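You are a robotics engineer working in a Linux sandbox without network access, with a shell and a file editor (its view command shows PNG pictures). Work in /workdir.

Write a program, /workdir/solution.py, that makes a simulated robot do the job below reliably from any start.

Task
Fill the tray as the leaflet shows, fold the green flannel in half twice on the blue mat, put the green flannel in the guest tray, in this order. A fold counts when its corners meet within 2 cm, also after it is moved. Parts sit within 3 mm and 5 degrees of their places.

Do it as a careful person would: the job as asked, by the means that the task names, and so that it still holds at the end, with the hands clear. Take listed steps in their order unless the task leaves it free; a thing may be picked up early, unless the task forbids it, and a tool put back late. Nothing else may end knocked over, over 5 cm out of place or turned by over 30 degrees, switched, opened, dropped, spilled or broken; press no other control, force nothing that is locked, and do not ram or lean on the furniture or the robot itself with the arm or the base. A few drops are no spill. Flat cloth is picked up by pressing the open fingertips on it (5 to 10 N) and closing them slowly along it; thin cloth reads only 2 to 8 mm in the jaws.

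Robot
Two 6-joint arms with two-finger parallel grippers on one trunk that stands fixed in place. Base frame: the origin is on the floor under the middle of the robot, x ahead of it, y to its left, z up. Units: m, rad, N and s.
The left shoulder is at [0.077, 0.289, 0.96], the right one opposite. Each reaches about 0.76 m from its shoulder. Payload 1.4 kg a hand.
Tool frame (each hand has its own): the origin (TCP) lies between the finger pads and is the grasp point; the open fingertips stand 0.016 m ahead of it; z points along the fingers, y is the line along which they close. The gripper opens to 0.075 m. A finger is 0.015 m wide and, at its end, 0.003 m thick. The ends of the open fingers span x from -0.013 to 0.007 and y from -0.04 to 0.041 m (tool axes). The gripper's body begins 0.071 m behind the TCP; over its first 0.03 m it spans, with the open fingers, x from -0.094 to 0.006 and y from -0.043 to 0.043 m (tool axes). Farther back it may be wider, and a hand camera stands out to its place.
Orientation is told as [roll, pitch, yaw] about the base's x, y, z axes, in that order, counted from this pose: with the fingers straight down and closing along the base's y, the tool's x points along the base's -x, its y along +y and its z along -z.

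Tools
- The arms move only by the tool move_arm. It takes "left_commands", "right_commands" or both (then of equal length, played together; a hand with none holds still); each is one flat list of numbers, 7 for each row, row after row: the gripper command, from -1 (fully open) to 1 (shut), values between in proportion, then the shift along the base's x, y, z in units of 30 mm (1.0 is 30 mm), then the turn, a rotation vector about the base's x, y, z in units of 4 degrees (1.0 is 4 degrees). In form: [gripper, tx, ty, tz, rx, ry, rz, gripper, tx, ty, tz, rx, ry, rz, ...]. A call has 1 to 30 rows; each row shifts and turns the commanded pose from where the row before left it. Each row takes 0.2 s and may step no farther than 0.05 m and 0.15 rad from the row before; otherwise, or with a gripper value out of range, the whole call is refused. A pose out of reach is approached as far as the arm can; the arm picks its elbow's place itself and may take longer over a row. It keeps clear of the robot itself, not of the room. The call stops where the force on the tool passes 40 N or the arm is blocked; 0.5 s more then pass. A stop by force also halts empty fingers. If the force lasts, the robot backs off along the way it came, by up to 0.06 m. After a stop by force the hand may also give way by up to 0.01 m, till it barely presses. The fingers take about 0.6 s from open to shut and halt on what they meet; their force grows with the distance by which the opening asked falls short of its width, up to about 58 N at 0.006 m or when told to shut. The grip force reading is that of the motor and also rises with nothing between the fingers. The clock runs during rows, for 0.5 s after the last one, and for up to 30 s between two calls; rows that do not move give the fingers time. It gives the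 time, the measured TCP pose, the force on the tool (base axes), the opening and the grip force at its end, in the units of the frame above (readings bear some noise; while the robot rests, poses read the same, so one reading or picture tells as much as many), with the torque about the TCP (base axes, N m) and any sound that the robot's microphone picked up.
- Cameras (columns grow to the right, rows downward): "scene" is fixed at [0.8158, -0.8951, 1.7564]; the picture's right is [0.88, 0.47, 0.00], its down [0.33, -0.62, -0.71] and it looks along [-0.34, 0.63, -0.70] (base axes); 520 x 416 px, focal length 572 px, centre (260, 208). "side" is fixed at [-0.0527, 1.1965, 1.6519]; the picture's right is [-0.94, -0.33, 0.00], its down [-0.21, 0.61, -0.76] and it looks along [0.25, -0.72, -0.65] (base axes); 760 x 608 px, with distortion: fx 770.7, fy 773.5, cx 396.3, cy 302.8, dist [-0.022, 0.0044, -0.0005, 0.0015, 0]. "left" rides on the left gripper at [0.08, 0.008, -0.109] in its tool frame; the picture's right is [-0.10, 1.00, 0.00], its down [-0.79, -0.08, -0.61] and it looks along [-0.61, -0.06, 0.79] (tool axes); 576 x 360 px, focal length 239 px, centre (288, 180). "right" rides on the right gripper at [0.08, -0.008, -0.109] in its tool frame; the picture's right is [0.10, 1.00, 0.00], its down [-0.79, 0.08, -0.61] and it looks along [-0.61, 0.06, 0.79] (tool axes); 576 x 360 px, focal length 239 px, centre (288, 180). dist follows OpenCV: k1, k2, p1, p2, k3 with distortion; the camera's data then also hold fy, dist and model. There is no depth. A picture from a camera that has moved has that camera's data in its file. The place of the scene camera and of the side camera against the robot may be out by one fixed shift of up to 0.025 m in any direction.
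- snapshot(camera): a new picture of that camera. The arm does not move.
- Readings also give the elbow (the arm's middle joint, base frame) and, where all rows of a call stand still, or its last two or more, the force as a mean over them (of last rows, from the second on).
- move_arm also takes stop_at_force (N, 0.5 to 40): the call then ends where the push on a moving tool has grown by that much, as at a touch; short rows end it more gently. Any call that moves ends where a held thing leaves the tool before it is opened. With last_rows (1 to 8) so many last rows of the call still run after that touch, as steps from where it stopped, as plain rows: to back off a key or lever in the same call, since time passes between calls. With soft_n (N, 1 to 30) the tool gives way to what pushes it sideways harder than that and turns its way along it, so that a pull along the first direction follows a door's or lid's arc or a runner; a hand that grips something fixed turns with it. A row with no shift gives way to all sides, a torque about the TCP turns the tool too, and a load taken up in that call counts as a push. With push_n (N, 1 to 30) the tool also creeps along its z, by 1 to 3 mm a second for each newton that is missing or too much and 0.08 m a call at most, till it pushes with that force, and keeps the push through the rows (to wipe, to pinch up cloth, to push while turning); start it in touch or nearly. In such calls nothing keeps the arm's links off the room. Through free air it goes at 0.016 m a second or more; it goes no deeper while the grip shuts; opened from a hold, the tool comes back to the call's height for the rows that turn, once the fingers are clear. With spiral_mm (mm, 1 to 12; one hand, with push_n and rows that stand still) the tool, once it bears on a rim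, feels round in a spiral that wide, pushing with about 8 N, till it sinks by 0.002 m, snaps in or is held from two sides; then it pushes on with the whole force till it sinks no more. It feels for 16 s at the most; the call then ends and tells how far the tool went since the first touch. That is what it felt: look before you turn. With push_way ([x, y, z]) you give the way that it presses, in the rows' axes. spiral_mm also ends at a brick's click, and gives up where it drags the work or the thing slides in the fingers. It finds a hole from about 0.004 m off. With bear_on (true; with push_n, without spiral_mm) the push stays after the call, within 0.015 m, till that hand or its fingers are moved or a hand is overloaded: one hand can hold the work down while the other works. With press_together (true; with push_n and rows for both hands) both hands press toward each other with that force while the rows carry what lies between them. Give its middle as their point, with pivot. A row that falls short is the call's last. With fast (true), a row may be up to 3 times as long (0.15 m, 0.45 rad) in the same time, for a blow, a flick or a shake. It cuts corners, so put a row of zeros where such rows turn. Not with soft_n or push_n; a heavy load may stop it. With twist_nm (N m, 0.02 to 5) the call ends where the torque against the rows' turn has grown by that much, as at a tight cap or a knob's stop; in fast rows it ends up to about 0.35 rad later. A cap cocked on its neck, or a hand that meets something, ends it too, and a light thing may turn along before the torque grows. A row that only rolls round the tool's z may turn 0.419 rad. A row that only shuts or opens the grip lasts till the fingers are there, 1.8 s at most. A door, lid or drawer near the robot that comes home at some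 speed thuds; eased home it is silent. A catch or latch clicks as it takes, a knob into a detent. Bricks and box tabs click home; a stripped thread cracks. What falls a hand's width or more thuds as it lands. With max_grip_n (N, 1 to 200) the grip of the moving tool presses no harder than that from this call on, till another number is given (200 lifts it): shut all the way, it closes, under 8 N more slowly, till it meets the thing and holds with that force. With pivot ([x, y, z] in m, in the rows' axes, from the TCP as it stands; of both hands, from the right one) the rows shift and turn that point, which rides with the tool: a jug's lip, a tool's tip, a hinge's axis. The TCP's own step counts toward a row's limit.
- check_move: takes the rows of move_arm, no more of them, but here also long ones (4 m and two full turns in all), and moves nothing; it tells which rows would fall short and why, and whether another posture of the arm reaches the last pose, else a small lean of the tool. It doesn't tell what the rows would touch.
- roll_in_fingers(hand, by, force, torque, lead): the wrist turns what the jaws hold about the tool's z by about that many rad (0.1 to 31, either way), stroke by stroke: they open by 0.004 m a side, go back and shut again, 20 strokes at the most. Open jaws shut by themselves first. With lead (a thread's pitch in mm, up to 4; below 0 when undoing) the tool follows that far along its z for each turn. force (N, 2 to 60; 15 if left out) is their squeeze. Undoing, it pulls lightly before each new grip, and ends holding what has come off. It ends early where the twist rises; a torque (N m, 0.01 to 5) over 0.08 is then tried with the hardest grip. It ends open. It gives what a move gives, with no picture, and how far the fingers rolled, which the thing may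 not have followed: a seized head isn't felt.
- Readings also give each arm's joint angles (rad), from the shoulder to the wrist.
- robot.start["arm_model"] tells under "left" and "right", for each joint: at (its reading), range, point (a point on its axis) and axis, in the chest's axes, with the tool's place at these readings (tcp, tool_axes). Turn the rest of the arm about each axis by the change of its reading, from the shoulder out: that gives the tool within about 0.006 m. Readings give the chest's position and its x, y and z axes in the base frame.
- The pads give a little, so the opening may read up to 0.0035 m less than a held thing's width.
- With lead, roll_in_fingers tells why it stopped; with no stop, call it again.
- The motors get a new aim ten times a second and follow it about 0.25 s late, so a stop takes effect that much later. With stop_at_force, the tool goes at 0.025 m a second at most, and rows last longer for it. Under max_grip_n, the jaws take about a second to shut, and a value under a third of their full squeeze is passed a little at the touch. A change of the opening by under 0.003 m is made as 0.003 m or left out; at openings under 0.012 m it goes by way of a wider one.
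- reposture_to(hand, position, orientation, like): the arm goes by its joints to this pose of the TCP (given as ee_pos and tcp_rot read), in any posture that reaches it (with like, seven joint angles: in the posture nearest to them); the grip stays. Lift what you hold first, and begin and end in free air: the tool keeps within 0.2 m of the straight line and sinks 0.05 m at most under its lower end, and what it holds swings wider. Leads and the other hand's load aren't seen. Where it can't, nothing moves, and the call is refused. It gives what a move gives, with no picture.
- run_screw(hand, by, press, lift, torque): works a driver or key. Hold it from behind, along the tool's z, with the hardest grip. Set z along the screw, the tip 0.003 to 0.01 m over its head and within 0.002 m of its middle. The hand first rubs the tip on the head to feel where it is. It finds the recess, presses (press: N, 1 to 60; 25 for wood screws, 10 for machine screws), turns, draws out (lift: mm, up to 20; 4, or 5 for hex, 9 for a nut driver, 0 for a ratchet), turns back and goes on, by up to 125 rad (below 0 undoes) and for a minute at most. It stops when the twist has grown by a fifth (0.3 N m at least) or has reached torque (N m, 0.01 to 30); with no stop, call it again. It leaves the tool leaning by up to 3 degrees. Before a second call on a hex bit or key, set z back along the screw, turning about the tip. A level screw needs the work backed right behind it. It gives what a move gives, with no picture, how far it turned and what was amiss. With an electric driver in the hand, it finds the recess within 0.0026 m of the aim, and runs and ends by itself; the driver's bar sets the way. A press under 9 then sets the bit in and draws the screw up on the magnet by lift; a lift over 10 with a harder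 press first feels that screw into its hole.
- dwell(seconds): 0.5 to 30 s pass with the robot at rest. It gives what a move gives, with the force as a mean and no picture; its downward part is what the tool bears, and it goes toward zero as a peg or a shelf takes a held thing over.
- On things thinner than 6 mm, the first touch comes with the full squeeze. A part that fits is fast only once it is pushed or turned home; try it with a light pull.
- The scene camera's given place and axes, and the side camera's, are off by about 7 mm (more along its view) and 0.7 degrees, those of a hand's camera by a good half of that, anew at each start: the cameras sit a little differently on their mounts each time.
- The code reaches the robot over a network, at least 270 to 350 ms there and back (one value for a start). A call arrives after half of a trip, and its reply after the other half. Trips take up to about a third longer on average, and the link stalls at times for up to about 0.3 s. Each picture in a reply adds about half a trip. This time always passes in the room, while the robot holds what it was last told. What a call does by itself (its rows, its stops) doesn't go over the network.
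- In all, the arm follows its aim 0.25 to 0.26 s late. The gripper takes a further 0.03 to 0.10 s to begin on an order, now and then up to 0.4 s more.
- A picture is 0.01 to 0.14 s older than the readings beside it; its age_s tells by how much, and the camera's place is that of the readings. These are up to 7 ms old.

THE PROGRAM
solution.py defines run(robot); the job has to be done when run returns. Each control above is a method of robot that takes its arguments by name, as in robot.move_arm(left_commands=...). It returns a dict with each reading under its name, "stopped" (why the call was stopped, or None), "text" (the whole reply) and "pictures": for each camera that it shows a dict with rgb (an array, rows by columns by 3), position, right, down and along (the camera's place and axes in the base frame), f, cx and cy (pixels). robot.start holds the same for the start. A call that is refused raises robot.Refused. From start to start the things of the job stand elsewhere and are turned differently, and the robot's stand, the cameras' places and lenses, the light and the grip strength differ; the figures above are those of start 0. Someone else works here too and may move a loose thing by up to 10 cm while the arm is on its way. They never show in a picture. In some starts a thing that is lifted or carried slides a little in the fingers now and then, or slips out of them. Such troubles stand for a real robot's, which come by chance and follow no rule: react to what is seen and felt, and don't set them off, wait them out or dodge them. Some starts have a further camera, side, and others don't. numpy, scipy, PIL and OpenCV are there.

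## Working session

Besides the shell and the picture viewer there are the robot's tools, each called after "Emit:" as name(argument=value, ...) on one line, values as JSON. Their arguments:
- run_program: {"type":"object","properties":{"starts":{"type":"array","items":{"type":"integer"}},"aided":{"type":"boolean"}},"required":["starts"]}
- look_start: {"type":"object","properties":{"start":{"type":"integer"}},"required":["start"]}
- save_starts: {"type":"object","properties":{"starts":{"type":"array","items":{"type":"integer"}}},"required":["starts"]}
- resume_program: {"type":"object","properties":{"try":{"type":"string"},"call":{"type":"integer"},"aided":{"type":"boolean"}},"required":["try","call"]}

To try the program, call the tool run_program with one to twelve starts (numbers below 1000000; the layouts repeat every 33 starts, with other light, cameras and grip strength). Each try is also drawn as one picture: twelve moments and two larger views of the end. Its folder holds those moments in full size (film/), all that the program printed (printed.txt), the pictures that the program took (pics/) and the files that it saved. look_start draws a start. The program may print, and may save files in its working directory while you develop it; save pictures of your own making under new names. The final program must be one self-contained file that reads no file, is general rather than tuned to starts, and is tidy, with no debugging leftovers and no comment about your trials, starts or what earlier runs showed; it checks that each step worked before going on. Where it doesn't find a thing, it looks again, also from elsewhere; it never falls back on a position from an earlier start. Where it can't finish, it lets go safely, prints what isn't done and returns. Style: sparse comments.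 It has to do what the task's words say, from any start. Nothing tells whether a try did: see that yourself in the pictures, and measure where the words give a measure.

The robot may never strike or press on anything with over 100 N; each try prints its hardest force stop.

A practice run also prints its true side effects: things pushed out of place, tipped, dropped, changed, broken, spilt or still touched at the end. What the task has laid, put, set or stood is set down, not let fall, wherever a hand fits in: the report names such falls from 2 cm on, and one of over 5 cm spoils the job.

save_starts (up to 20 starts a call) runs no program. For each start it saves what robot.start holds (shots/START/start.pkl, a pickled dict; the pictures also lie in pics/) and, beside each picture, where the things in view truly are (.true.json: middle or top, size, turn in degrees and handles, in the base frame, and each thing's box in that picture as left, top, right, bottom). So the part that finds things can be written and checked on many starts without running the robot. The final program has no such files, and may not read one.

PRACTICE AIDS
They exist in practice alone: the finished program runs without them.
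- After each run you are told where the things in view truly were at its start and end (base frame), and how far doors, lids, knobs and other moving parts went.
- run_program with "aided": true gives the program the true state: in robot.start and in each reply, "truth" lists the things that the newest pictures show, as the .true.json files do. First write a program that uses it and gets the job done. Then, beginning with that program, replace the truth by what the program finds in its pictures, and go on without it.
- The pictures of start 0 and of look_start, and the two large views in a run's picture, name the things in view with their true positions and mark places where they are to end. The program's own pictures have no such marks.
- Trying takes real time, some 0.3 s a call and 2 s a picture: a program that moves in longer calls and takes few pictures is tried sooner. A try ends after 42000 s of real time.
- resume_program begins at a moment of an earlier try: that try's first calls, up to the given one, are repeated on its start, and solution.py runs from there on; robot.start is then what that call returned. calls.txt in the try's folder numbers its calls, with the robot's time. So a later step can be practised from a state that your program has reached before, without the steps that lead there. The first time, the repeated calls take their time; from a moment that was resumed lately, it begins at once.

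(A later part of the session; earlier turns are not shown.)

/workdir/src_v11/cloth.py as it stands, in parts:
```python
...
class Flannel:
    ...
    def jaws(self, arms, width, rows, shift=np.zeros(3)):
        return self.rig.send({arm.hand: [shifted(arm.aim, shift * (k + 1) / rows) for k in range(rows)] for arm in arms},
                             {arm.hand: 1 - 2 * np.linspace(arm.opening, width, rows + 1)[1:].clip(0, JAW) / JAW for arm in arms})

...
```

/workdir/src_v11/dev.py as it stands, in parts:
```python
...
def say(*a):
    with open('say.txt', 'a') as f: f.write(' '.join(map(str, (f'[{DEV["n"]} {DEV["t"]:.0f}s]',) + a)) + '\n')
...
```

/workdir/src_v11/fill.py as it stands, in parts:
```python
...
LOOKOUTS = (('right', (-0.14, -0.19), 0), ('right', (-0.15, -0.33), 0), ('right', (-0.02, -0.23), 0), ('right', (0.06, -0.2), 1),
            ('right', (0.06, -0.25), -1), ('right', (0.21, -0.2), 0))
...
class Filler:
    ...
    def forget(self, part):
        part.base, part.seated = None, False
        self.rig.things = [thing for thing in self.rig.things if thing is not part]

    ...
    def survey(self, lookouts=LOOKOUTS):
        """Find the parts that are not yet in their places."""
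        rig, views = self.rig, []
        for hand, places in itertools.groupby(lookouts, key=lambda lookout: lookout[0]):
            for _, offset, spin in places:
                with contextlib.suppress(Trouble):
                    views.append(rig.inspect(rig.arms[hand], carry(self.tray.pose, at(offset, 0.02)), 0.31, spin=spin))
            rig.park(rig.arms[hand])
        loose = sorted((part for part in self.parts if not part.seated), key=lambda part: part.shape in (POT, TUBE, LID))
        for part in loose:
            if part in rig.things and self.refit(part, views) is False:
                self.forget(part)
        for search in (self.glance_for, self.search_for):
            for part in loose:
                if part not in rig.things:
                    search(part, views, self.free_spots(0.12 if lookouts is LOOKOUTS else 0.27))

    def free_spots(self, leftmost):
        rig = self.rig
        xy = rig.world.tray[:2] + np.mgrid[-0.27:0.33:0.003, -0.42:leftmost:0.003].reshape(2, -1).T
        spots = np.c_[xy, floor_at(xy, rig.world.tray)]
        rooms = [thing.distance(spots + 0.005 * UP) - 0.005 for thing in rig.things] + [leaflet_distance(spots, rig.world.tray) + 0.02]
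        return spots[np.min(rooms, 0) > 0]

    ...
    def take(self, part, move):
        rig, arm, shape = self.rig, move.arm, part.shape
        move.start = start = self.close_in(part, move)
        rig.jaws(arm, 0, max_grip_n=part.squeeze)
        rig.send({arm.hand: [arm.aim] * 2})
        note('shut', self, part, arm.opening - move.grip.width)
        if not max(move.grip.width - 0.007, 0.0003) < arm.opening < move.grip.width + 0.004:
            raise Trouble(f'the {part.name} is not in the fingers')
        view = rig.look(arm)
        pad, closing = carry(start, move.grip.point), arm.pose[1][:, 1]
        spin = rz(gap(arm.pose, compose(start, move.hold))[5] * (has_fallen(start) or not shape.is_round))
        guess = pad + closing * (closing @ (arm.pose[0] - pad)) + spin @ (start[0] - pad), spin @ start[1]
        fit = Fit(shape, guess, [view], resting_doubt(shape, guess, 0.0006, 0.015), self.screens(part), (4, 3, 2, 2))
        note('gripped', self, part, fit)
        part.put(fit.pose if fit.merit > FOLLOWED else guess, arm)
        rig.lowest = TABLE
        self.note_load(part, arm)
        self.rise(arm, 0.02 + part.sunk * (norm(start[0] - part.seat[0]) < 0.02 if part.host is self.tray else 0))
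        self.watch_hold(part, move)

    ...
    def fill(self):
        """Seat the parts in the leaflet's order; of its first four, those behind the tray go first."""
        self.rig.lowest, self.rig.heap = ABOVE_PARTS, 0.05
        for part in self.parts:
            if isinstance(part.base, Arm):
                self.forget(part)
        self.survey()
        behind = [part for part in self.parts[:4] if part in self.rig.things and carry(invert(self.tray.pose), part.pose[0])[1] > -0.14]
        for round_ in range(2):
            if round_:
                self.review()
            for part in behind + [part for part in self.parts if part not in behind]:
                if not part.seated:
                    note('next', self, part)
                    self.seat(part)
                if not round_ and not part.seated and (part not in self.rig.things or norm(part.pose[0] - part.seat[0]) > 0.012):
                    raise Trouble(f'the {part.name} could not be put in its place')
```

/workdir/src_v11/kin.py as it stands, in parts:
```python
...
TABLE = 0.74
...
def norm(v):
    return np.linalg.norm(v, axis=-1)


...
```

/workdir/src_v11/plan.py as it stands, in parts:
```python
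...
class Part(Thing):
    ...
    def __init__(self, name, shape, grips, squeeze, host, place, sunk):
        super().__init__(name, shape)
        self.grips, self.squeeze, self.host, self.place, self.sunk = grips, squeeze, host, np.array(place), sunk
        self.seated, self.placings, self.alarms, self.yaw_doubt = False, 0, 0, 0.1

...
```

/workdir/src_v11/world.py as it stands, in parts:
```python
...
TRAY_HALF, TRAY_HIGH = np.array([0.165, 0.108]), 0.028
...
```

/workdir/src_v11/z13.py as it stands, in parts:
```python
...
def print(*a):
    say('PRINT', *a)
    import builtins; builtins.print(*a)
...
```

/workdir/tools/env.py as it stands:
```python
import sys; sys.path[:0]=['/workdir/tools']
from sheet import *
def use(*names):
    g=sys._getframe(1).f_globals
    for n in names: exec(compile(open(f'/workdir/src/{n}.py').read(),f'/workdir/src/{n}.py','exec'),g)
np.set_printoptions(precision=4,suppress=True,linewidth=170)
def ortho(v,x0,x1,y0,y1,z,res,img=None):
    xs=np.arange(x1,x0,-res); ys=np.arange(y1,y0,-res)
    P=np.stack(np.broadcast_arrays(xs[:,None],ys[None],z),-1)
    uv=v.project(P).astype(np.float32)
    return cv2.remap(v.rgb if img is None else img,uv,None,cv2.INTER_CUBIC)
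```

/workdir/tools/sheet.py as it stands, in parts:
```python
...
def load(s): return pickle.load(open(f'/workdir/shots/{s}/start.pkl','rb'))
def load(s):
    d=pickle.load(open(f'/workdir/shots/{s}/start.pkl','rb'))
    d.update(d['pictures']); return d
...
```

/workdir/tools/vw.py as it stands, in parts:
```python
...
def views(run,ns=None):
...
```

View /workdir/v/a.png

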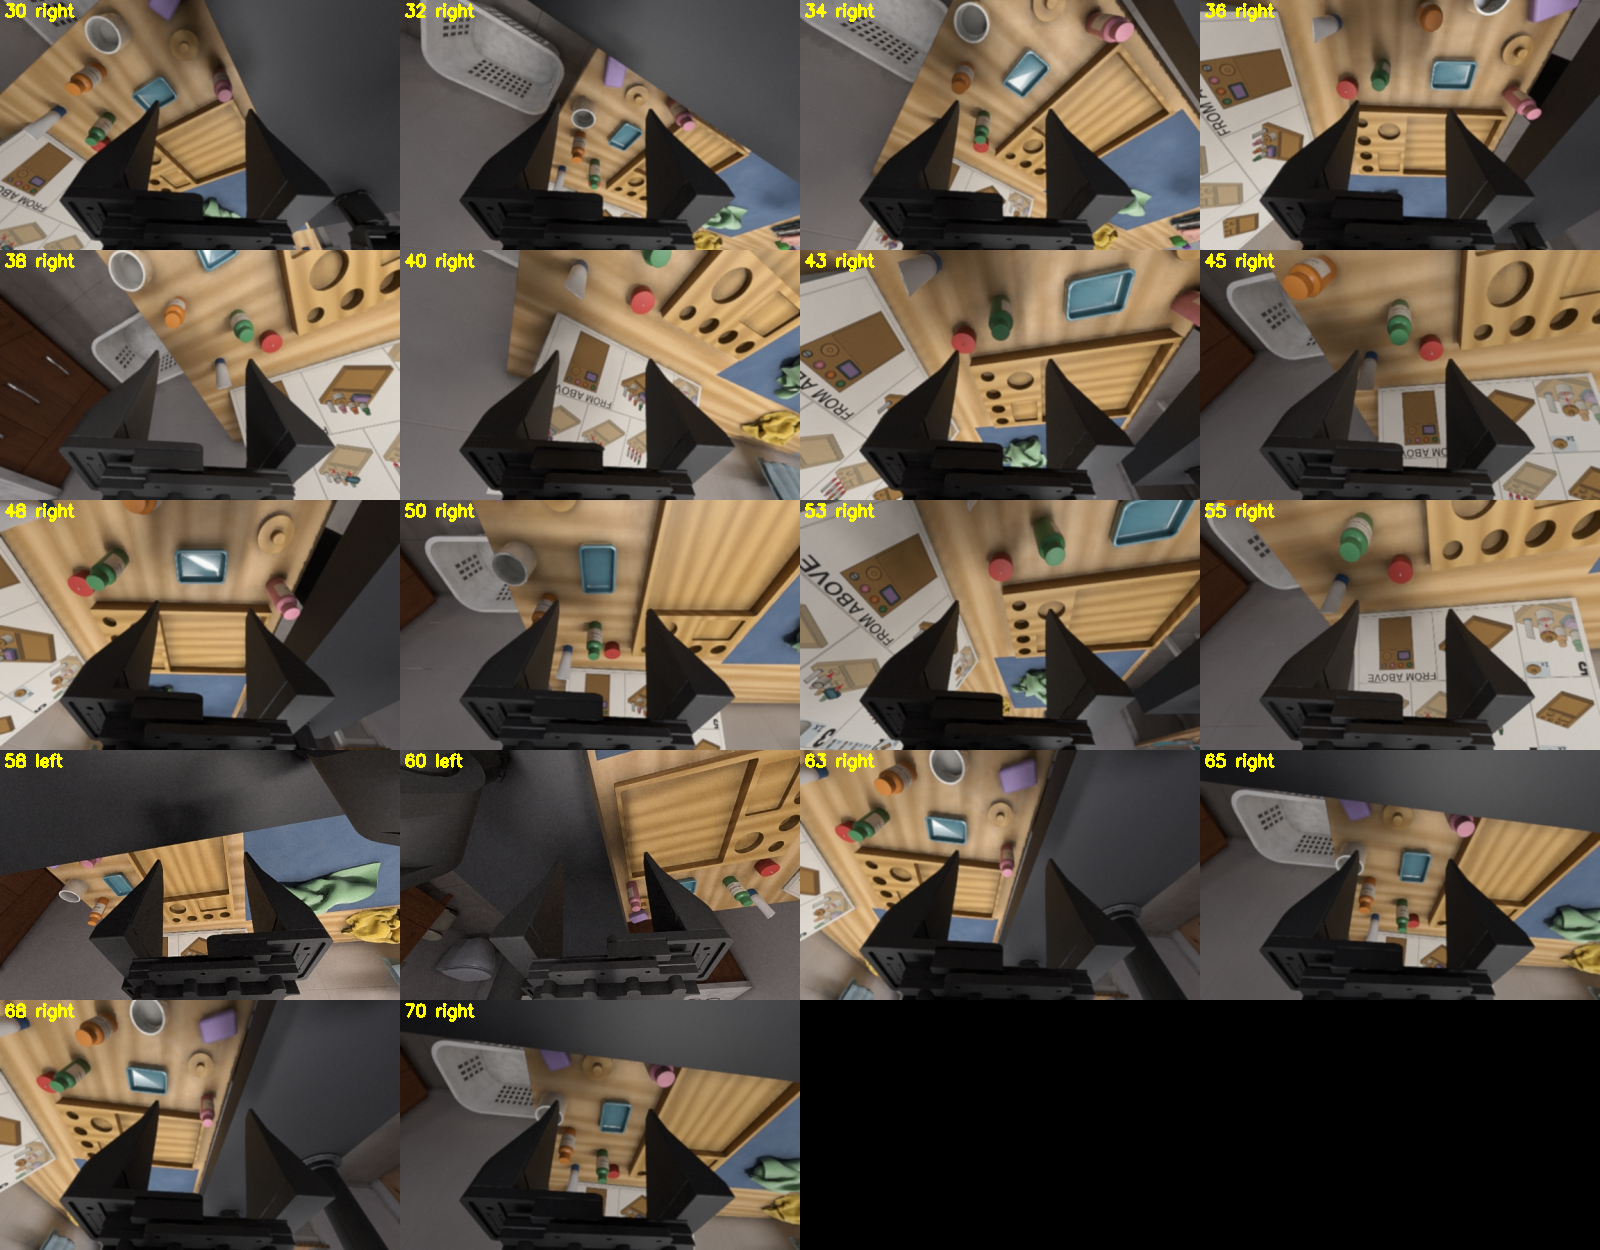

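```bash
cd /workdir; python - <<'EOF'
import re
def sub(f,a,b):
    s=open(f).read(); assert s.count(a)==1,(f,a,s.count(a)); open(f,'w').write(s.replace(a,b))
sub('src/plan.py',"self.seated, self.placings, self.alarms, self.yaw_doubt = False, 0, 0, 0.1","self.lifted = self.seated = False\n        self.placings, self.alarms, self.yaw_doubt = 0, 0, 0.1")
sub('src/fill.py',"self.free_spots(0.12 if lookouts is LOOKOUTS else 0.27))\n\n    def free_spots(self, leftmost):\n        rig = self.rig\n",
"self.free_spots(part, 0.12 if lookouts is LOOKOUTS else 0.27))\n\n    def free_spots(self, part, leftmost):\n        \"\"\"Where the part may be; among the tray's recesses, which look like the lid, only once it has been lifted.\"\"\"\n        rig = self.rig\n")
sub('src/fill.py',"return spots[np.min(rooms, 0) > 0]","return spots[(np.min(rooms, 0) > 0) & (part.lifted | (spots[:, 2] < TABLE + TRAY_HIGH))]")
sub('src/fill.py',"        rig.jaws(arm, 0, max_grip_n=part.squeeze)\n","        part.lifted = True\n        rig.jaws(arm, 0, max_grip_n=part.squeeze)\n")
sub('src/fill.py',"            if isinstance(part.base, Arm):\n                self.forget(part)","            if not part.seated:\n                self.forget(part)")
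EOF
cat src/z0.py | cut -c1-250; awk '{t=$2+0} t>2640' runs/052_start170/say.txt | grep -v -E "peek|state " | cut -c1-175 | head -130
```

```text
def flannel(): return true_of('green flannel')
def tell(tag=''):
    t = flannel()
    say(tag, t and {k: t[k] for k in ('centre', 'own_corners', 'top_z', 'lies_open') if k in t})
def begin(robot):
    rig = Rig(robot)
    for t in robot.start.get('truth') or []:
        if t['name'] == 'blue mat': DEV['tray'] = np.array(t.get('top', t.get('centre'))) - [0.025, 0.425, 0]
    rig.first = get_bearings(rig); rig.first = None
    say('world', rig.world.tray, rig.world.mat, DEV.get('tray'))
    return rig
def corners(rig): return np.array([mine(rig, c) for c in flannel()['own_corners']])
def mm(a):
    if isinstance(a, (list, tuple)): return '[' + ' '.join(mm(b) for b in a) + ']'
    if isinstance(a, np.ndarray): return '(' + ','.join(mm(b) for b in a) + ')'
    return '%.0f' % (a * 1000) if isinstance(a, float) else str(a)
def note(tag, f, *a):
    rig = f.rig
    if 'taken' in tag or 'picked' in tag or tag in ('down', 'down2', 'over bay', 'reopening', 'stretched'): rig.picture('scene')
    out = [tag] + [mm(b) for b in a]
    if flannel():
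        c = corners(rig); out += ['| T', mm(c - [0, 0, TABLE]), 'open', flannel().get('lies_open')]
        DEV.setdefault('log', []).append((tag, a, c, {h: (arm.pose, arm.opening) for h, arm in rig.arms.items()}))
        pickle.dump(DEV['log'], open('notes.pkl', 'wb'))
        for arm in rig.arms.values():
            if arm.grip > .9 and arm.opening > .0005:
                d = c - tip_of(arm.pose); k = norm(d).argmin(); out += ['|', arm.hand[0], k, mm(d[k]), 'w%.1f' % (arm.opening * 1000)]
    say(*out)
def spread_of(rig):
    c = corners(rig)[:, :2]
    return mm(np.array([norm(c[i] - c[j]) for i, j in ((0, 1), (1, 2), (2, 3), (3, 0), (0, 2), (1, 3))]))
def resume(robot, path):
    rig, DEV['tray'] = load_rig(robot, '/workdir/runs/' + path)
    return rig
[1174 2642s] STATE mat DOUBT d4.1 z5.4 s138 P0.00 est 26 ((0,0),(5,10),(-21,12)) true 25 ((12,-10),(17,1),(-8,3)) z(3,7,35,4) quad ((-91,-91),(77,-78),(66,80),(-71,69)) v 4 tr
[1180 2651s] SURVEY None 249 | T ((379,241,7),(367,251,3),(384,252,35),(359,254,4)) open 0.24
[1186 2663s] picked top (12,46) False | T ((400,234,19),(359,243,3),(410,263,59),(384,261,20)) open 0.23 | l 2 (11,-17,12) w8.1
[1190 2679s] kite 172 (158,145) True False | T ((606,451,22),(548,375,12),(597,490,41),(568,475,32)) open 0.24 | l 2 (15,-15,13) w7.5
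[1199 2707s] picked (158,145) True | T ((605,441,24),(546,374,21),(627,569,13),(577,474,37)) open 0.27 | l 1 (39,-4,7) w8.4
[1207 2727s] picked top (158,145) True | T ((608,430,24),(549,390,27),(622,570,11),(574,472,29)) open 0.28 | l 1 (35,-13,-2) w7.2
[1211 2742s] kite 232 (86,123) False False | T ((574,420,4),(609,480,34),(479,411,3),(437,332,3)) open 0.28 | l 1 (26,-27,7) w7.0
[1220 2775s] picked (86,123) False | T ((571,415,5),(613,470,36),(473,404,3),(417,331,10)) open 0.29 | l 3 (-27,-13,-6) w6.1
[1224 2791s] kite 319 (-14,109) True False | T ((353,338,13),(333,318,3),(513,406,16),(565,478,50)) open 0.39 | l 3 (-21,-30,20) w6.1
[1229 2813s] kite 324 (-2,53) True True | T ((370,284,11),(344,262,3),(531,353,19),(580,431,54)) open 0.39 | l 3 (-19,-28,23) w5.8
[1236 2834s] corner taken | T ((374,283,19),(359,250,15),(531,352,18),(555,410,54)) open 0.37 | l 3 (-22,-22,25) w5.8 | r 1 (2,-13,1) w4.9
[1239 2842s] stretched 275 275 | T ((296,258,277),(267,225,315),(310,438,236),(310,492,292)) open 0.26 | l 3 (43,-17,-29) w5.8 | r 1 (-5,-8,-2) w3.2
[1250 2865s] trailed False 327 | T ((556,249,57),(523,222,109),(619,417,26),(624,468,18)) open 0.29 | r 1 (-2,-13,-2) w3.2
[1256 2878s] picked (155,147) False | T ((552,260,66),(521,224,107),(613,416,34),(610,465,20)) open 0.27 | l 0 (37,-88,51) w6.4 | r 1 (-3,-12,-3) w3.2
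[1258 2884s] stretched 228 167 | T ((303,380,281),(258,256,330),(291,521,304),(213,519,203)) open 0.18 | l 0 (40,-49,-43) w6.1 | r 1 (-8,-6,-3) w3.2
[1269 2906s] trailed False 372 | T ((707,383,3),(523,227,103),(588,516,16),(488,490,16)) open 0.34 | r 1 (-2,-12,-4) w3.2
[1274 2924s] SURVEY None 372 | T ((707,383,3),(523,227,103),(588,516,16),(488,490,16)) open 0.34
[1280 2941s] picked (93,248) True | T ((706,385,3),(533,215,21),(558,521,26),(473,484,15)) open 0.35 | l 3 (10,23,-5) w8.4
[1284 2958s] kite 326 (-19,96) False True | T ((357,335,22),(326,307,3),(533,385,23),(601,484,26)) open 0.38 | l 3 (19,-21,-5) w7.2
[1293 2991s] picked (-19,96) False | T ((342,322,16),(339,318,16),(515,386,18),(587,477,24)) open 0.4 | l 1 (3,2,-2) w5.8
[1299 3009s] kite 340 (41,21) False True | T ((506,421,3),(590,503,25),(451,412,3),(417,162,31)) open 0.51 | l 1 (5,-2,-3) w5.5
[1306 3024s] corner taken | T ((505,420,3),(565,480,22),(450,411,3),(447,167,3)) open 0.47 | l 1 (4,-1,-4) w5.5 | r 3 (39,-58,-11) w3.5
[1309 3032s] stretched 275 278 | T ((259,410,82),(275,516,320),(251,315,137),(235,190,256)) open 0.21 | l 1 (5,7,-3) w5.5 | r 3 (-34,-41,-63) w3.2
[1320 3055s] trailed False 598 | T ((367,408,3),(621,546,36),(411,326,9),(484,175,62)) open 0.47 | r 3 (-41,-59,-50) w3.2
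[1326 3074s] picked (20,198) True | T ((391,400,19),(613,537,33),(386,333,8),(482,176,63)) open 0.46 | l 0 (4,4,-0) w3.8 | r 3 (-43,-58,-49) w3.2
[1328 3080s] stretched 228 230 | T ((271,465,322),(297,482,54),(235,423,297),(223,213,256)) open 0.19 | l 0 (3,4,-0) w3.8 | r 3 (-48,-18,-61) w3.2
[1339 3102s] trailed False 443 | T ((608,473,20),(378,473,7),(568,410,20),(491,201,47)) open 0.35 | r 3 (-36,-35,-64) w3.2
[1352 3138s] SURVEY None 418 | T ((607,472,21),(378,473,7),(575,405,20),(470,205,12)) open 0.41
[1358 3159s] picked (126,-3) True | T ((605,470,18),(378,473,7),(573,402,20),(492,217,30)) open 0.41 | l 3 (2,1,12) w7.5
[1364 3177s] kite 365 (-51,79) False False | T ((474,380,3),(297,307,-20),(508,326,3),(587,503,46)) open 0.42 | l 3 (2,-3,12) w6.1
[1369 3201s] kite 361 (64,-33) False False | T ((451,325,6),(401,152,45),(552,303,3),(636,451,41)) open 0.54 | l 3 (0,-4,11) w5.8
[1376 3226s] kite 391 (-10,-29) False True | T ((407,421,6),(317,188,19),(470,345,3),(576,486,43)) open 0.62 | l 3 (3,-3,12) w5.8
[1383 3242s] corner taken | T ((407,421,6),(341,194,25),(468,342,3),(554,463,43)) open 0.58 | l 3 (5,-2,12) w5.8 | r 1 (-1,6,12) w3.2
[1386 3251s] stretched 275 277 | T ((203,409,88),(273,242,331),(219,389,93),(270,518,335)) open 0.24 | l 3 (1,8,13) w5.8 | r 1 (3,10,14) w2.6
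[1397 3274s] trailed False 541 | T ((364,426,10),(521,241,125),(377,400,3),(616,562,9)) open 0.47 | r 1 (-5,8,12) w2.6
[1403 3293s] picked (19,215) True | T ((388,415,23),(521,241,124),(372,404,12),(611,561,10)) open 0.46 | l 0 (4,6,5) w4.3 | r 1 (-5,8,11) w2.6
[1405 3298s] stretched 228 229 | T ((270,466,328),(276,240,332),(206,256,43),(265,541,71)) open 0.19 | l 0 (1,6,5) w4.1 | r 1 (4,9,15) w2.6
[1416 3320s] trailed False 1083 | T ((659,478,3),(520,242,124),(299,241,12),(352,549,10)) open 0.9 | r 1 (-5,8,12) w2.6
[1421 3338s] SURVEY None 1083 | T ((659,478,3),(520,242,124),(299,241,12),(352,549,10)) open 0.9
[1427 3355s] picked (3,340) True | T ((645,492,3),(590,191,3),(292,258,12),(364,524,25)) open 0.96 | l 3 (3,3,7) w7.0
[1431 3371s] kite 392 (-9,-5) True True | T ((466,343,3),(337,207,3),(349,402,11),(590,504,39)) open 0.58 | l 3 (6,-2,9) w6.7
[1438 3390s] corner taken | T ((465,341,3),(354,206,12),(349,402,11),(566,480,36)) open 0.56 | l 3 (6,-1,8) w6.7 | r 1 (1,-0,-2) w3.2
[1441 3399s] stretched 275 279 | T ((253,393,107),(269,234,316),(187,386,101),(269,509,330)) open 0.21 | l 3 (1,0,7) w6.7 | r 1 (0,4,-3) w3.2
[1452 3427s] trailed False 482 | T ((404,398,3),(526,234,110),(397,344,9),(587,511,30)) open 0.39 | r 1 (1,-0,-4) w2.9
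[1458 3446s] picked (36,156) True | T ((394,404,5),(527,234,110),(401,341,38),(577,507,33)) open 0.37 | l 2 (-0,-18,18) w6.7 | r 1 (1,-0,-4) w2.9
[1460 3452s] stretched 228 223 | T ((241,237,43),(269,239,322),(273,439,338),(308,527,73)) open 0.11 | l 2 (5,-19,16) w6.1 | r 1 (-0,4,-2) w3.2
[1471 3475s] trailed False 967 | T ((298,249,5),(525,237,113),(667,428,6),(394,545,3)) open 0.78 | r 1 (0,1,-4) w2.9
[1488 3520s] SURVEY None 943 | T ((298,249,5),(590,182,18),(667,428,6),(394,545,3)) open 0.9
[1494 3540s] picked (328,242) True | T ((313,258,5),(612,198,18),(658,431,21),(418,549,3)) open 0.87 | l 2 (10,-4,7) w7.8
[1498 3557s] kite 392 (20,-30) True True | T ((366,179,5),(488,410,2),(595,496,32),(467,428,3)) open 0.41 | l 2 (12,-8,2) w7.0
[1505 3576s] corner taken | T ((374,181,13),(488,408,2),(570,473,27),(466,427,3)) open 0.38 | l 2 (12,-7,2) w7.0 | r 0 (3,-5,-3) w3.5
[1508 3584s] stretched 275 279 | T ((270,230,313),(262,407,101),(270,517,324),(219,398,85)) open 0.25 | l 2 (2,9,1) w7.0 | r 0 (-0,1,-5) w2.6
[1519 3607s] trailed False 519 | T ((528,228,105),(414,412,2),(612,517,8),(371,421,3)) open 0.43 | r 0 (3,-4,-6) w2.6
[1525 3625s] picked (24,209) True | T ((528,228,105),(397,419,3),(602,517,8),(394,411,16)) open 0.43 | l 3 (4,8,-3) w6.4 | r 0 (2,-4,-6) w2.6
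[1527 3631s] stretched 228 231 | T ((270,231,312),(259,240,44),(180,514,93),(269,469,320)) open 0.22 | l 3 (2,9,-3) w4.1 | r 0 (-0,1,-6) w2.6
[1538 3654s] trailed True 918 | T ((528,227,108),(312,238,3),(356,548,11),(581,497,8)) open 0.78 | r 0 (3,-4,-6) w2.6
[1543 3676s] SURVEY [(-32,28) (8,340)] 918 | T ((528,227,108),(312,238,3),(356,548,11),(581,497,8)) open 0.78
[1549 3695s] picked (-32,28) True | T ((530,193,8),(320,256,20),(346,528,14),(575,499,9)) open 0.82 | l 1 (-8,7,1) w6.1
[1558 3714s] SURVEY [(-14,-3) (-13,305)] 851 | T ((529,190,9),(336,207,3),(334,511,13),(566,498,9)) open 0.81
[1567 3740s] near taken | T ((528,191,9),(343,207,13),(351,496,34),(553,501,9)) open 0.79 | l 2 (4,3,15) w5.2 | r 1 (0,6,-1) w2.9
[1570 3748s] stretched 282 287 | T ((308,206,50),(288,231,318),(283,510,337),(296,518,40)) open 0.15 | l 2 (1,-0,14) w5.2 | r 1 (4,8,1) w2.3
[1575 3756s] laid [(375,201) (368,515)] | T ((375,203,3),(460,229,94),(461,507,111),(371,518,3)) open 0.54 | l 2 (3,0,15) w5.2 | r 1 (1,6,-1) w2.3
[1578 3763s] down [(-0,-2,20) (-1,-1,19)] ((-1,-8,5),(-3,-6,6)) | T ((375,203,3),(400,207,18),(400,503,32),(371,518,3)) open 0.5 | l 2 (-5,-0,13) w5.2 | r 1 (1,6,-2) w2.3
[1588 3791s] strip ((25,-6),(183,-3),(180,318),(20,309)) | T ((373,203,3),(383,208,9),(377,514,20),(371,518,3)) open 0.5
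[1594 3803s] end taken | T ((373,207,3),(382,213,9),(389,502,31),(402,505,6)) open 0.46 | l 3 (-30,43,-12) w8.7
[1598 3819s] still corner (369,202) (-0,-0) (7,0) | T ((373,207,3),(382,213,9),(375,420,121),(403,456,98)) open 0.36 | l 3 (-31,46,-3) w8.4
[1600 3823s] down2 (-2,-5,41) 160 | T ((373,207,3),(382,213,9),(372,231,52),(390,272,51)) open 0.23 | l 3 (-43,38,10) w8.1
[1617 3875s] STATE F2 plain d20.0 z3.4 s155 P0.06 est 23 ((3,-21),(-2,-9),(3,-21)) true 28 ((9,5),(-3,-10),(2,-22)) z(3,7,35,8) quad ((-76,-149),(79,-143),(84,25),(-81,28)) v 
[1623 3887s] packet taken 12 | T ((416,209,25),(415,213,33),(391,189,52),(406,204,80)) open 0.23 | l 0 (-5,-9,-1) w11.0
[1626 3894s] over bay | T ((538,289,195),(537,292,203),(518,268,227),(536,283,251)) open 0.13 | l 0 (-2,-10,-0) w11.0
[1641 3936s] STATE mat plain d5.1 z3.7 s160 P0.04 est 27 ((2,0),(-8,-3),(5,-24)) true 37 ((-1,14),(-8,-3),(4,-23)) z(3,8,18,3) quad ((-91,-82),(68,-97),(111,57),(-52,87)) v 3 
[1647 3946s] SURVEY None 274 | T ((367,272,3),(366,286,8),(371,249,3),(359,269,18)) open 0.26
[1653 3958s] picked top (26,39) False | T ((366,272,3),(366,286,8),(371,249,3),(359,269,18)) open 0.26
[1661 3978s] picked (26,39) False | T ((354,266,3),(353,278,8),(382,261,21),(368,271,50)) open 0.26 | l 2 (1,2,1) w7.0
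[1665 3994s] kite 269 (69,87) False False | T ((320,415,3),(413,288,13),(586,503,34),(568,515,61)) open 0.41 | l 2 (4,-2,-0) w7.0
[1674 4017s] picked (69,87) False | T ((323,405,3),(416,313,34),(623,482,11),(596,565,3)) open 0.44 | l 1 (6,0,15) w5.8
[1678 4032s] kite 329 (48,25) True True | T ((495,427,3),(584,497,47),(549,252,8),(392,236,10)) open 0.39 | l 1 (3,-5,14) w5.5
[1685 4052s] corner taken | T ((495,426,3),(565,477,46),(549,252,7),(411,223,21)) open 0.38 | l 1 (4,-3,15) w5.5 | r 3 (3,-9,2) w2.9
[1688 4061s] stretched 275 278 | T ((195,461,204),(271,512,339),(345,404,121),(266,223,318)) open 0.25 | l 1 (3,6,15) w5.2 | r 3 (-3,-5,1) w2.9
[1699 4084s] trailed False 461 | T ((454,455,25),(617,537,13),(566,400,3),(522,220,114)) open 0.36 | r 3 (-3,-10,1) w2.9
[1705 4102s] picked (112,281) False | T ((463,462,47),(574,580,11),(558,411,3),(522,220,114)) open 0.37 | l 0 (-7,-10,28) w7.0 | r 3 (-3,-10,1) w2.9
[1707 4108s] stretched 228 231 | T ((269,435,351),(204,485,219),(290,448,210),(265,222,323)) open 0.26 | l 0 (3,-23,27) w6.7 | r 3 (-3,-5,3) w2.9
[1718 4130s] trailed False 378 | T ((645,399,11),(517,535,9),(553,443,3),(522,223,115)) open 0.32 | r 3 (-4,-9,3) w2.9
[1723 4148s] SURVEY None 378 | T ((645,399,11),(517,535,9),(553,443,3),(522,223,115)) open 0.32
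[1729 4166s] picked (176,337) True | T ((642,409,10),(536,518,38),(546,449,3),(550,190,20)) open 0.36 | l 1 (4,-1,20) w6.1
[1733 4182s] kite 317 (34,50) True True | T ((572,306,5),(583,499,51),(498,250,8),(380,259,6)) open 0.46 | l 1 (3,-3,21) w2.9
[1742 4215s] picked (34,50) True | T ((573,303,5),(618,529,3),(494,241,8),(384,281,23)) open 0.48 | l 3 (4,2,3) w4.3
[1746 4230s] kite 388 (3,-15) False True | T ((509,232,5),(347,186,14),(402,422,3),(585,500,35)) open 0.53 | l 3 (5,-2,4) w2.9
[1753 4245s] corner taken | T ((509,232,4),(367,185,24),(402,423,3),(562,478,31)) open 0.51 | l 3 (6,-1,4) w3.2 | r 1 (5,-7,9) w2.6
[1756 4254s] stretched 275 279 | T ((393,397,116),(270,225,329),(222,332,96),(271,512,329)) open 0.28 | l 3 (3,5,4) w2.9 | r 1 (-1,-4,9) w2.0
[1767 4277s] trailed False 452 | T ((592,378,3),(519,223,122),(363,358,14),(617,513,8)) open 0.36 | r 1 (-6,-8,8) w2.0
[1773 4292s] picked (14,152) True | T ((592,378,3),(519,223,121),(383,359,34),(604,506,9)) open 0.37 | l 2 (3,-0,13) w2.9 | r 1 (-6,-8,7) w2.0
[1775 4297s] stretched 228 234 | T ((293,236,15),(269,223,326),(269,461,334),(290,541,59)) open 0.15 | l 2 (2,-0,11) w2.9 | r 1 (-1,-4,10) w2.0
[1786 4320s] trailed False 1066 | T ((278,240,-19),(520,223,122),(642,475,3),(336,549,9)) open 0.88 | r 1 (-6,-7,8) w2.0
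[1791 4337s] SURVEY None 1066 | T ((278,240,-19),(520,223,122),(642,475,3),(336,549,9)) open 0.88
[1797 4354s] picked (-13,339) True | T ((282,259,-36),(565,186,13),(630,486,3),(348,527,26)) open 0.96 | l 3 (6,5,6) w7.5
[1801 4370s] kite 406 (-28,-11) True True | T ((433,436,3),(316,197,16),(501,351,3),(587,503,39)) open 0.72 | l 3 (6,-2,6) w3.8
[1806 4382s] STOP stopped in row 5 (right hand): the held thing left the tool; the commanded pose is now the measured one [] {'left': array([0.559, 0.48 , 0.768]), 'right': ar
[1809 4385s] corner taken | T ((433,436,3),(325,216,32),(500,351,3),(566,479,35)) open 0.69 | l 3 (7,-1,7) w3.8 | r 1 (-1,4,16) w2.3
[1812 4393s] stretched 275 272 | T ((238,400,81),(273,235,324),(245,400,85),(272,513,325)) open 0.28 | l 3 (3,2,6) w3.8 | r 1 (-1,-4,13) w2.3
[1824 4416s] trailed False 532 | T ((425,303,13),(523,236,119),(388,397,3),(619,514,36)) open 0.43 | r 1 (-9,-7,11) w2.3
[1830 4435s] picked (37,131) True | T ((409,306,9),(524,236,119),(380,405,3),(620,509,30)) open 0.41 | l 0 (0,-33,-7) w6.7 | r 1 (-8,-6,11) w2.3
[1832 4441s] stretched 228 217 | T ((276,428,313),(273,240,330),(242,267,39),(278,538,64)) open 0.18 | l 0 (6,-32,-6) w6.4 | r 1 (-2,-3,13) w2.3
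[1843 4464s] trailed False 895 | T ((640,405,6),(519,240,119),(307,266,2),(383,570,7)) open 0.76 | r 1 (-9,-6,12) w2.3
[1860 4504s] SURVEY None 941 | T ((641,406,5),(607,196,7),(308,266,2),(384,570,7)) open 0.89
[1866 4522s] picked (262,-10) True | T ((642,406,5),(596,218,20),(314,259,3),(383,564,7)) open 0.89 | l 1 (1,-1,3) w6.7
[1872 4541s] kite 342 (33,28) False False | T ((528,235,15),(589,507,28),(408,427,3),(380,277,3)) open 0.51 | l 1 (2,-0,2) w6.4
[1877 4564s] kite 361 (13,-31) False True | T ((478,211,9),(556,479,26),(408,391,3),(335,202,4)) open 0.47 | l 1 (3,-1,2) w6.4
[1884 4584s] corner taken | T ((481,209,4),(532,456,25),(408,391,3),(345,212,7)) open 0.46 | l 1 (3,1,3) w6.4 | r 3 (-12,18,-1) w8.1
[1895 4631s] picked (13,-31) False | T ((482,208,4),(550,498,14),(408,391,3),(345,215,25)) open 0.47 | l 3 (-11,23,11) w7.5
[1903 4652s] picked top (13,-31) False | T ((484,201,4),(539,491,13),(396,376,3),(331,224,3)) open 0.46 | l 3 (-26,-2,-27) w12.5
[1909 4670s] kite 267 (153,48) False False | T ((466,360,13),(527,258,18),(448,510,11),(556,512,20)) open 0.37 | l 3 (-29,3,-9) w11.3
[1918 4698s] picked (153,48) False | T ((465,352,14),(539,269,20),(447,511,7),(629,581,6)) open 0.42 | l 1 (31,-7,7) w6.7
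[1922 4713s] kite 321 (18,71) True True | T ((375,425,26),(614,491,26),(398,334,13),(364,281,6)) open 0.39 | l 1 (28,-19,1) w4.1
[1929 4733s] corner taken | T ((371,417,22),(593,469,24),(400,321,25),(365,272,8)) open 0.36 | l 1 (29,-18,1) w4.1 | r 3 (-9,-19,-0) w5.8
[1932 4742s] stretched 275 277 | T ((197,394,102),(268,549,321),(367,365,88),(264,223,312)) open 0.28 | l 1 (-6,34,2) w2.6 | r 3 (-11,-16,-2) w3.8
[1943 4764s] trailed False 434 | T ((372,413,3),(626,546,19),(540,341,3),(523,219,107)) open 0.34 | r 3 (-7,-23,-3) w3.8
[1949 4782s] picked (24,201) True | T ((396,404,14),(619,549,14),(540,341,3),(524,219,106)) open 0.36 | l 0 (4,2,-0) w3.8 | r 3 (-6,-23,-3) w3.8
[1951 4788s] stretched 228 232 | T ((276,471,319),(214,527,56),(273,222,47),(266,220,315)) open 0.19 | l 0 (4,3,-0) w3.8 | r 3 (-10,-17,-1) w3.8
[1962 4810s] trailed True 919 | T ((578,491,9),(347,535,6),(316,219,4),(524,218,108)) open 0.77 | r 3 (-7,-23,-3) w3.8
[1967 4828s] SURVEY [(-30,9) (-3,323)] 919 | T ((578,491,9),(347,535,6),(316,219,4),(524,218,108)) open 0.77
[1973 4846s] picked (-30,9) True | T ((579,490,12),(340,518,6),(327,243,14),(576,196,16)) open 0.82 | l 2 (-5,6,-0) w5.5
[1982 4864s] SURVEY [(5,-4) (-13,301)] 843 | T ((578,490,12),(337,513,6),(352,201,3),(576,196,17)) open 0.8
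[1991 4898s] near taken | T ((555,498,13),(356,502,24),(366,214,6),(566,194,20)) open 0.76 | l 1 (4,11,10) w6.4 | r 2 (2,6,-4) w4.3
[1994 4905s] stretched 282 284 | T ((284,526,51),(287,524,330),(293,243,309),(305,215,67)) open 0.15 | l 1 (1,9,11) w6.4 | r 2 (5,12,-5) w3.8
[1999 4914s] laid [None (374,515)] | T ((379,517,3),(467,520,103),(470,236,89),(446,223,3)) open 0.48 | l 1 (4,9,11) w6.4 | r 2 (4,6,-6) w3.8
[2002 4917s] laid [None (372,514)] | T ((379,517,3),(501,526,114),(497,238,90),(446,223,3)) open 0.51 | l 1 (5,9,11) w6.4 | r 2 (4,6,-6) w3.8
[2004 4924s] stretched 282 284 | T ((270,532,49),(289,523,329),(294,241,311),(292,221,61)) open 0.14 | l 1 (1,9,10) w6.1 | r 2 (5,11,-4) w3.8
[2009 4932s] laid [(399,218) (378,528)] | T ((385,529,3),(468,522,105),(471,236,87),(401,217,3)) open 0.51 | l 1 (5,9,11) w6.1 | r 2 (4,8,-6) w3.5
[2012 4940s] down [(2,0,18) (-1,0,20)] ((4,0,-0),(2,-1,2)) | T ((385,529,3),(417,526,29),(438,228,12),(398,218,3)) open 0.5 | l 1 (-2,8,9) w6.1 | r 2 (4,7,-6) w3.5
```

```bash
cd /workdir/tools; cat > l2.py <<'EOF'
from env import *
import pickle
for d in sorted(glob.glob('/workdir/runs/05[12]_start*')):
    last=None
    with open(d+'/views.pkl','rb') as f:
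        while True:
            try: v=pickle.load(f)
            except EOFError: break
            t=[t for t in v['truth'] or [] if t['name']=='guest tray' and 'centre' in t]
            if t:
                c=np.array(t[0]['centre'])
                if last is not None and np.linalg.norm(c-last[1])>.0012: print(d[-12:],last[0],v['n'],((c-last[1])*1e3).round(1),t[0]['yaw'])
                last=v['n'],c
EOF
python l2.py; cat ../src/outline.py; tail -n1 ../net/k.log
```

```text
052_start170 1884 1895 [5. 3. 0.] -93.0


# ---------------------------------------------------------------- seeing the flannel

SHEET = 0.31


def greenness(view):
    gr, gb = view.hues[..., 0], view.hues[..., 1]
    return np.minimum(np.minimum(gr, gb - 0.04), gr + 0.8 * gb - 0.17)


def greyness(view):
    grey = (norm(view.hues - np.float32([-0.04, 0.06])) < 0.11) | ((view.light < 0.2 * np.median(view.light)) & (greenness(view) < 0))
    return cv2.dilate(cv2.morphologyEx(grey.astype(np.uint8), cv2.MORPH_OPEN, np.ones((5, 5))), np.ones((3, 3)))


def cloth_map(views, points):
    """For points in the room: whether the views all show flannel there, and whether none of them sees the place."""
    score = np.full(points.shape[:-1], np.inf, np.float32)
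    for view in views:
        uv = view.project(points)
        seen = view.sees(uv) & (view.local(points)[..., 2] > 0.03) & (sample(greyness(view), uv) == 0)
        score = np.where(seen, np.minimum(score, sample(greenness(view), uv)), score)
    hidden = np.isinf(score)
    return cv2.morphologyEx(((score > 0) & ~hidden).astype(np.uint8), cv2.MORPH_OPEN, np.ones((3, 3))), hidden


def main_patch(mask, cell=None):
    """The biggest patch of a mask, or the fair-sized one that comes nearest to a cell."""
    count, labels, stats, _ = cv2.connectedComponentsWithStats(mask)
    areas = np.r_[0, stats[1:, cv2.CC_STAT_AREA]]
    cells = np.argwhere(areas[labels] > 150)
    if cell is None or not len(cells):
        return (labels == max(areas.argmax(), 1)).astype(np.uint8)
    return (labels == labels[tuple(cells[norm(cells - cell).argmin()])]).astype(np.uint8)


def fit_line(points):
    centre = points.mean(0)
    _, spread, axes = np.linalg.svd(points - centre, full_matrices=False)
    return centre, axes[0] * np.sign(axes[0] @ (points[-1] - points[0])), spread[1] / np.sqrt(len(points))


def cross2(a, b):
    return a[..., 0] * b[..., 1] - a[..., 1] * b[..., 0]


def left_of(way):
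    return np.array([-way[1], way[0]])


def towards(angle):
    return np.array([np.cos(angle), np.sin(angle)])


class Corner:
    """A bend of the outline, with lines fitted to its two legs."""

    def __init__(self, outline, k):
        count = len(outline.points)
        legs = [fit_line(outline.points[(k + way * np.arange(5, 24)) % count]) for way in (1, -1)]
        (a, self.first, bent_a), (b, self.second, bent_b) = legs
        self.angle = np.arctan2(cross2(self.first, self.second), self.first @ self.second) % (2 * np.pi)
        self.inward = unit(self.first + self.second) if self.angle < 2.4 else -outline.normals[k]
        meeting = a + self.first * cross2(b - a, self.second) / max(cross2(self.first, self.second), 0.1)
        self.blunt = norm(outline.points - meeting).min()
        self.bent = max(bent_a, bent_b)
        self.seen = not outline.hidden[(k + np.arange(-15, 16)) % count].any()
        self.square = self.seen and abs(self.angle - np.pi / 2) < 0.3 and self.blunt < 0.0095 and self.bent < 0.002
        self.tip = meeting + 0.004 * self.inward if self.square else outline.points[k]


class Outline:
    """The flannel's outline from above, counterclockwise."""

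    STEP = 0.002

    def __init__(self, world, views, height=0.005, near=None):
        self.origin = world.mat[:2] - MAT_HALF - [0.1, 0.28]
        xs, ys = (o + self.STEP * np.arange(n) for o, n in zip(self.origin, (320, 470)))
        cloth, self.unseen = cloth_map(views, np.stack(np.broadcast_arrays(xs[:, None], ys[None], TABLE + height), -1))
        patch = main_patch(cloth, None if near is None else (near - self.origin) / self.STEP)
        self.mask = ndimage.binary_fill_holes(patch).astype(np.uint8)
        self.area = self.mask.sum() * self.STEP ** 2
        self.found = self.area > 0.002
        if not self.found:
            return
        cells = max(cv2.findContours(self.mask, cv2.RETR_EXTERNAL, cv2.CHAIN_APPROX_NONE)[0], key=len)[:, 0, ::-1]
        if cross2(cells, np.roll(cells, -1, 0)).sum() < 0:
            cells = cells[::-1]
        ring = ndimage.gaussian_filter1d(self.origin + self.STEP * cells, 1.0, axis=0, mode='wrap')
        lengths = np.r_[0, np.cumsum(norm(np.roll(ring, -1, 0) - ring))]
        marks = np.arange(0, lengths[-1], self.STEP)
        points = np.column_stack([np.interp(marks, lengths[:-1], ring[:, k], period=lengths[-1]) for k in (0, 1)])
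        self.normals = unit(np.roll(points, 4, 0) - np.roll(points, -4, 0))[:, ::-1] * [-1, 1]
        self.points = points + 0.5 * self.STEP * self.normals
        self.hidden = self.lookup(ndimage.binary_dilation(self.unseen, iterations=2), self.points)
        self.inside = self.origin + self.STEP * np.argwhere(self.mask)
        self.centre = self.inside.mean(0)

    def lookup(self, grid, points):
        i, j = np.clip(np.round((points - self.origin) / self.STEP).astype(int), 0, np.array(grid.shape) - 1).T
        return grid[i, j]

    def corners(self):
        back, on = self.points - np.roll(self.points, 9, 0), np.roll(self.points, -9, 0) - self.points
        bend = np.arctan2(cross2(back, on), (back * on).sum(1))
        return [Corner(self, k) for k in np.flatnonzero((bend > 0.7) & (bend == ndimage.maximum_filter1d(bend, 21, mode='wrap')))]

    def grips(self, merit):
        """Places on the rim to pinch, best first; corners, and square ones above all, count for more."""
        rated = [(merit(c.tip) + (0.06 if c.square else 0.02), c) for c in self.corners()]
        rated += [(merit(self.points[k]), Corner(self, k)) for k in range(0, len(self.points), 12)]
        return [corner for _, corner in sorted(rated, key=lambda pair: -pair[0]) if corner.seen]

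    def corner_near(self, spot, inward, within):
        """The square corner that opens that way, near a spot; or None."""
        corners = self.corners() if self.found else []
        fitting = [c for c in corners if c.square and c.inward @ unit(inward) > 0.85 and norm(c.tip - spot) < within]
        return min(fitting, key=lambda c: norm(c.tip - spot), default=None)

    def near_edge(self):
        """The corners at the right and left end of a whole edge that lies toward the robot, or None."""
        for right, left in itertools.permutations([c for c in self.corners() if c.square], 2):
            along = unit(left.tip - right.tip)
            ahead = -left_of(along)
            gaps = norm(self.points[:, None] - np.linspace(right.tip, left.tip, 9)).min(0)
            straight = ((self.points - right.tip) @ ahead).min() > -0.045 and gaps.max() < 0.045
            square = min(right.inward @ unit(ahead + along), left.inward @ unit(ahead - along)) > 0.85
            if -0.04 < norm(left.tip - right.tip) - SHEET < 0.018 and along[1] > 0.8 and straight and square and self.area > 0.48 * SHEET ** 2:
                return right, left
        return None

    def quad(self):
        """Where lines along its four sides meet: near right, far right, far left, near left."""
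        yaw = wrap(np.radians(cv2.minAreaRect(self.points.astype(np.float32))[2]), np.pi / 2)
        lines = []
        for k in range(4):
            out = towards(yaw + (k - 1) * np.pi / 2)
            along = self.points @ left_of(out)
            middle = np.abs(along - (along.max() + along.min()) / 2) < np.ptp(along) / 2 - 0.02
            side = middle & ~self.hidden & (self.normals @ out > 0.8) & ((self.points - self.centre) @ out > 0)
            if side.sum() < 15:
                raise Trouble('the folded flannel has no four sides')
            lines.append(fit_line(self.points[side])[:2])
        return np.array([a + u * cross2(b - a, v) / cross2(u, v) for (a, u), (b, v) in zip(lines[-1:] + lines, lines)])
400 59s [2.89 3.09 2.58 2.23] real nll [2.68 2.52 2.6  2.18] med [1.4 1.4 1.  0.8]
```

```bash
cd /workdir; sed -n 1883,1897p runs/052_start170/calls.txt | cut -c1-330; cd tools; python vw.py 052_start170 1876 1904; ls ../runs/052_start170/pics | tail -n3; ls ../runs/052_start170/film
```

```text
1883 4584.2 s move_arm
1884 4584.6 s snapshot
1885 4586.4 s move_arm
1886 4588.2 s move_arm
1887 4594.2 s move_arm
1888 4610.4 s move_arm
1889 4612.3 s move_arm
1890 4615.3 s move_arm
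1891 4617.2 s move_arm
1892 4619.8 s move_arm
1893 4629.0 s move_arm
1894 4630.6 s move_arm
1895 4631.0 s snapshot
1896 4638.4 s move_arm
1897 4640.2 s move_arm
[1877, 1884, 1895, 1903]
992_scene.png
996_scene.json
996_scene.png
00_0s.png
01_2367s.png
02_3242s.png
03_3626s.png
04_4017s.png
05_4215s.png
06_4435s.png
07_4698s.png
08_4847s.png
09_4924s.png
10_5014s.png
11_5131s.png
```

View /workdir/v/a.png

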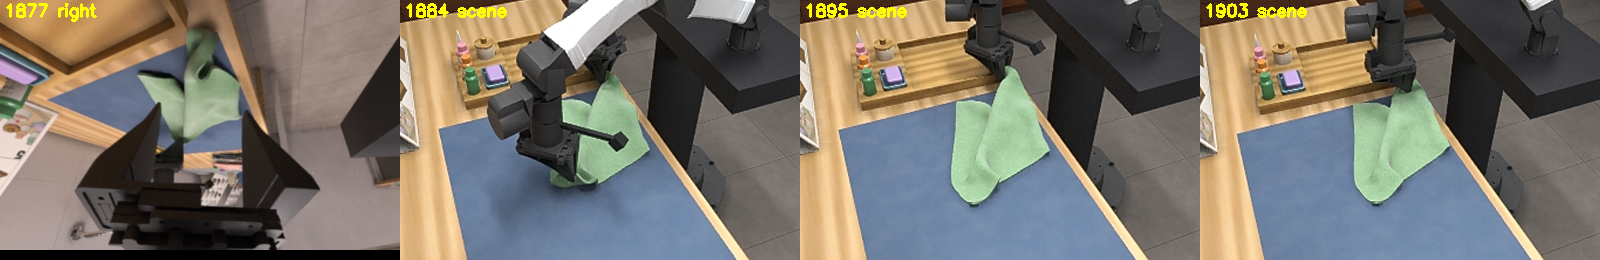

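```bash
cd /workdir/tools; cat o2.py | cut -c1-260; cat > l3.py <<'EOF'
import glob,re,collections
import numpy as np
rows=[]
for d in sorted(glob.glob('/workdir/runs/05[12]_start*')):
    L=open(d+'/say.txt').read().split('\n'); span=None; c=collections.Counter()
    for l in L:
        m=re.search(r'stretched (\d+)',l)
        if m: span=int(m[1])
        m=re.match(r'\[(\d+) (\d+)s\] trailed (\w+) (\d+) .* open ([\d.]+)',l)
        if m:
            good=float(m[5])>.68; c[(span,m[3],good)]+=1
            if good and m[3]=='False': rows.append((d[-12:],int(m[1]),span,m[5]))
        for k in ('kite','corner taken','near taken','down2'):
            if '] '+k in l: c[k]+=1
    print(d[-12:],int(d.split('start')[1])%33,'kite',c['kite'],'ct',c['corner taken'],'t1',c[275,'False',False],c[275,'False',True],c[275,'True',True]+c[275,'True',False],'t2 bad',c[228,'False',False],'missed',c[228,'False',True],'ok',c[228,'True',True]+c[228,'True',False],'near',c['near taken'],'F2',c['down2'])
import pickle; pickle.dump(rows,open('/tmp/missed.pkl','wb')); print(len(rows))
EOF
python l3.py
```

```text
from o1 import *
import re
def survey_views(run,s,n):
    V=[v for v in views(f'{run}_start{s}',range(n-5,n+1)) if v.camera=='left']
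    return V[-3:]
if __name__=='__main__':
    run,tag,idx=sys.argv[1:4]; ims=[];lab=[]
    for s in sys.argv[4].split(','):
        ns=[int(m.group(1)) for l in open(f'/workdir/runs/{run}_start{s}/say.txt') for m in [re.match(r'\[(\d+) \d+s\] '+tag,l)] if m]
        for k in idx.split(','):
            if int(k)>=len(ns): continue
            n=ns[int(k)]; V=survey_views(run,s,n); w=types.SimpleNamespace(tray=V[-1].world[0],mat=V[-1].world[1]); o=Outline(w,V)
            ims.append(draw(o,V,w,int(s),.0016)); lab.append(f'{s}:{n}')
    sheet(ims,min(5,len(ims)),'../v/a.png',1,lab)
051_start135 3 kite 1 ct 1 t1 1 0 0 t2 bad 0 missed 0 ok 1 near 1 F2 1
051_start138 6 kite 2 ct 1 t1 1 0 0 t2 bad 0 missed 0 ok 1 near 1 F2 1
051_start142 10 kite 5 ct 2 t1 2 0 0 t2 bad 0 missed 0 ok 2 near 2 F2 2
051_start146 14 kite 1 ct 1 t1 1 0 0 t2 bad 0 missed 0 ok 1 near 1 F2 1
051_start149 17 kite 7 ct 4 t1 4 0 0 t2 bad 2 missed 0 ok 2 near 2 F2 2
051_start151 19 kite 1 ct 1 t1 1 0 0 t2 bad 0 missed 0 ok 1 near 1 F2 1
051_start153 21 kite 6 ct 3 t1 3 0 0 t2 bad 0 missed 0 ok 3 near 3 F2 3
051_start155 23 kite 5 ct 5 t1 4 0 1 t2 bad 1 missed 1 ok 2 near 3 F2 3
051_start157 25 kite 11 ct 3 t1 3 0 0 t2 bad 0 missed 0 ok 3 near 3 F2 3
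051_start160 28 kite 6 ct 2 t1 1 0 0 t2 bad 0 missed 0 ok 1 near 1 F2 1
051_start162 30 kite 13 ct 8 t1 7 0 0 t2 bad 2 missed 0 ok 5 near 5 F2 3
051_start164 32 kite 1 ct 1 t1 1 0 0 t2 bad 0 missed 0 ok 1 near 1 F2 1
052_start165 0 kite 1 ct 1 t1 1 0 0 t2 bad 0 missed 0 ok 1 near 1 F2 1
052_start166 1 kite 2 ct 2 t1 2 0 0 t2 bad 0 missed 0 ok 2 near 2 F2 2
052_start169 4 kite 7 ct 5 t1 5 0 0 t2 bad 3 missed 0 ok 2 near 2 F2 2
052_start170 5 kite 30 ct 15 t1 13 0 0 t2 bad 5 missed 4 ok 4 near 4 F2 4
052_start173 8 kite 7 ct 4 t1 4 0 0 t2 bad 2 missed 0 ok 2 near 1 F2 1
052_start176 11 kite 1 ct 1 t1 1 0 0 t2 bad 0 missed 0 ok 1 near 1 F2 1
052_start177 12 kite 2 ct 2 t1 2 0 0 t2 bad 1 missed 0 ok 1 near 1 F2 1
052_start180 15 kite 0 ct 0 t1 0 0 0 t2 bad 0 missed 0 ok 0 near 0 F2 0
052_start183 18 kite 7 ct 4 t1 4 0 0 t2 bad 1 missed 0 ok 3 near 3 F2 3
052_start185 20 kite 20 ct 12 t1 11 0 0 t2 bad 4 missed 0 ok 7 near 9 F2 5
052_start192 27 kite 11 ct 5 t1 5 0 0 t2 bad 0 missed 0 ok 5 near 7 F2 5
052_start196 31 kite 6 ct 3 t1 2 0 1 t2 bad 0 missed 0 ok 2 near 3 F2 3
5
```

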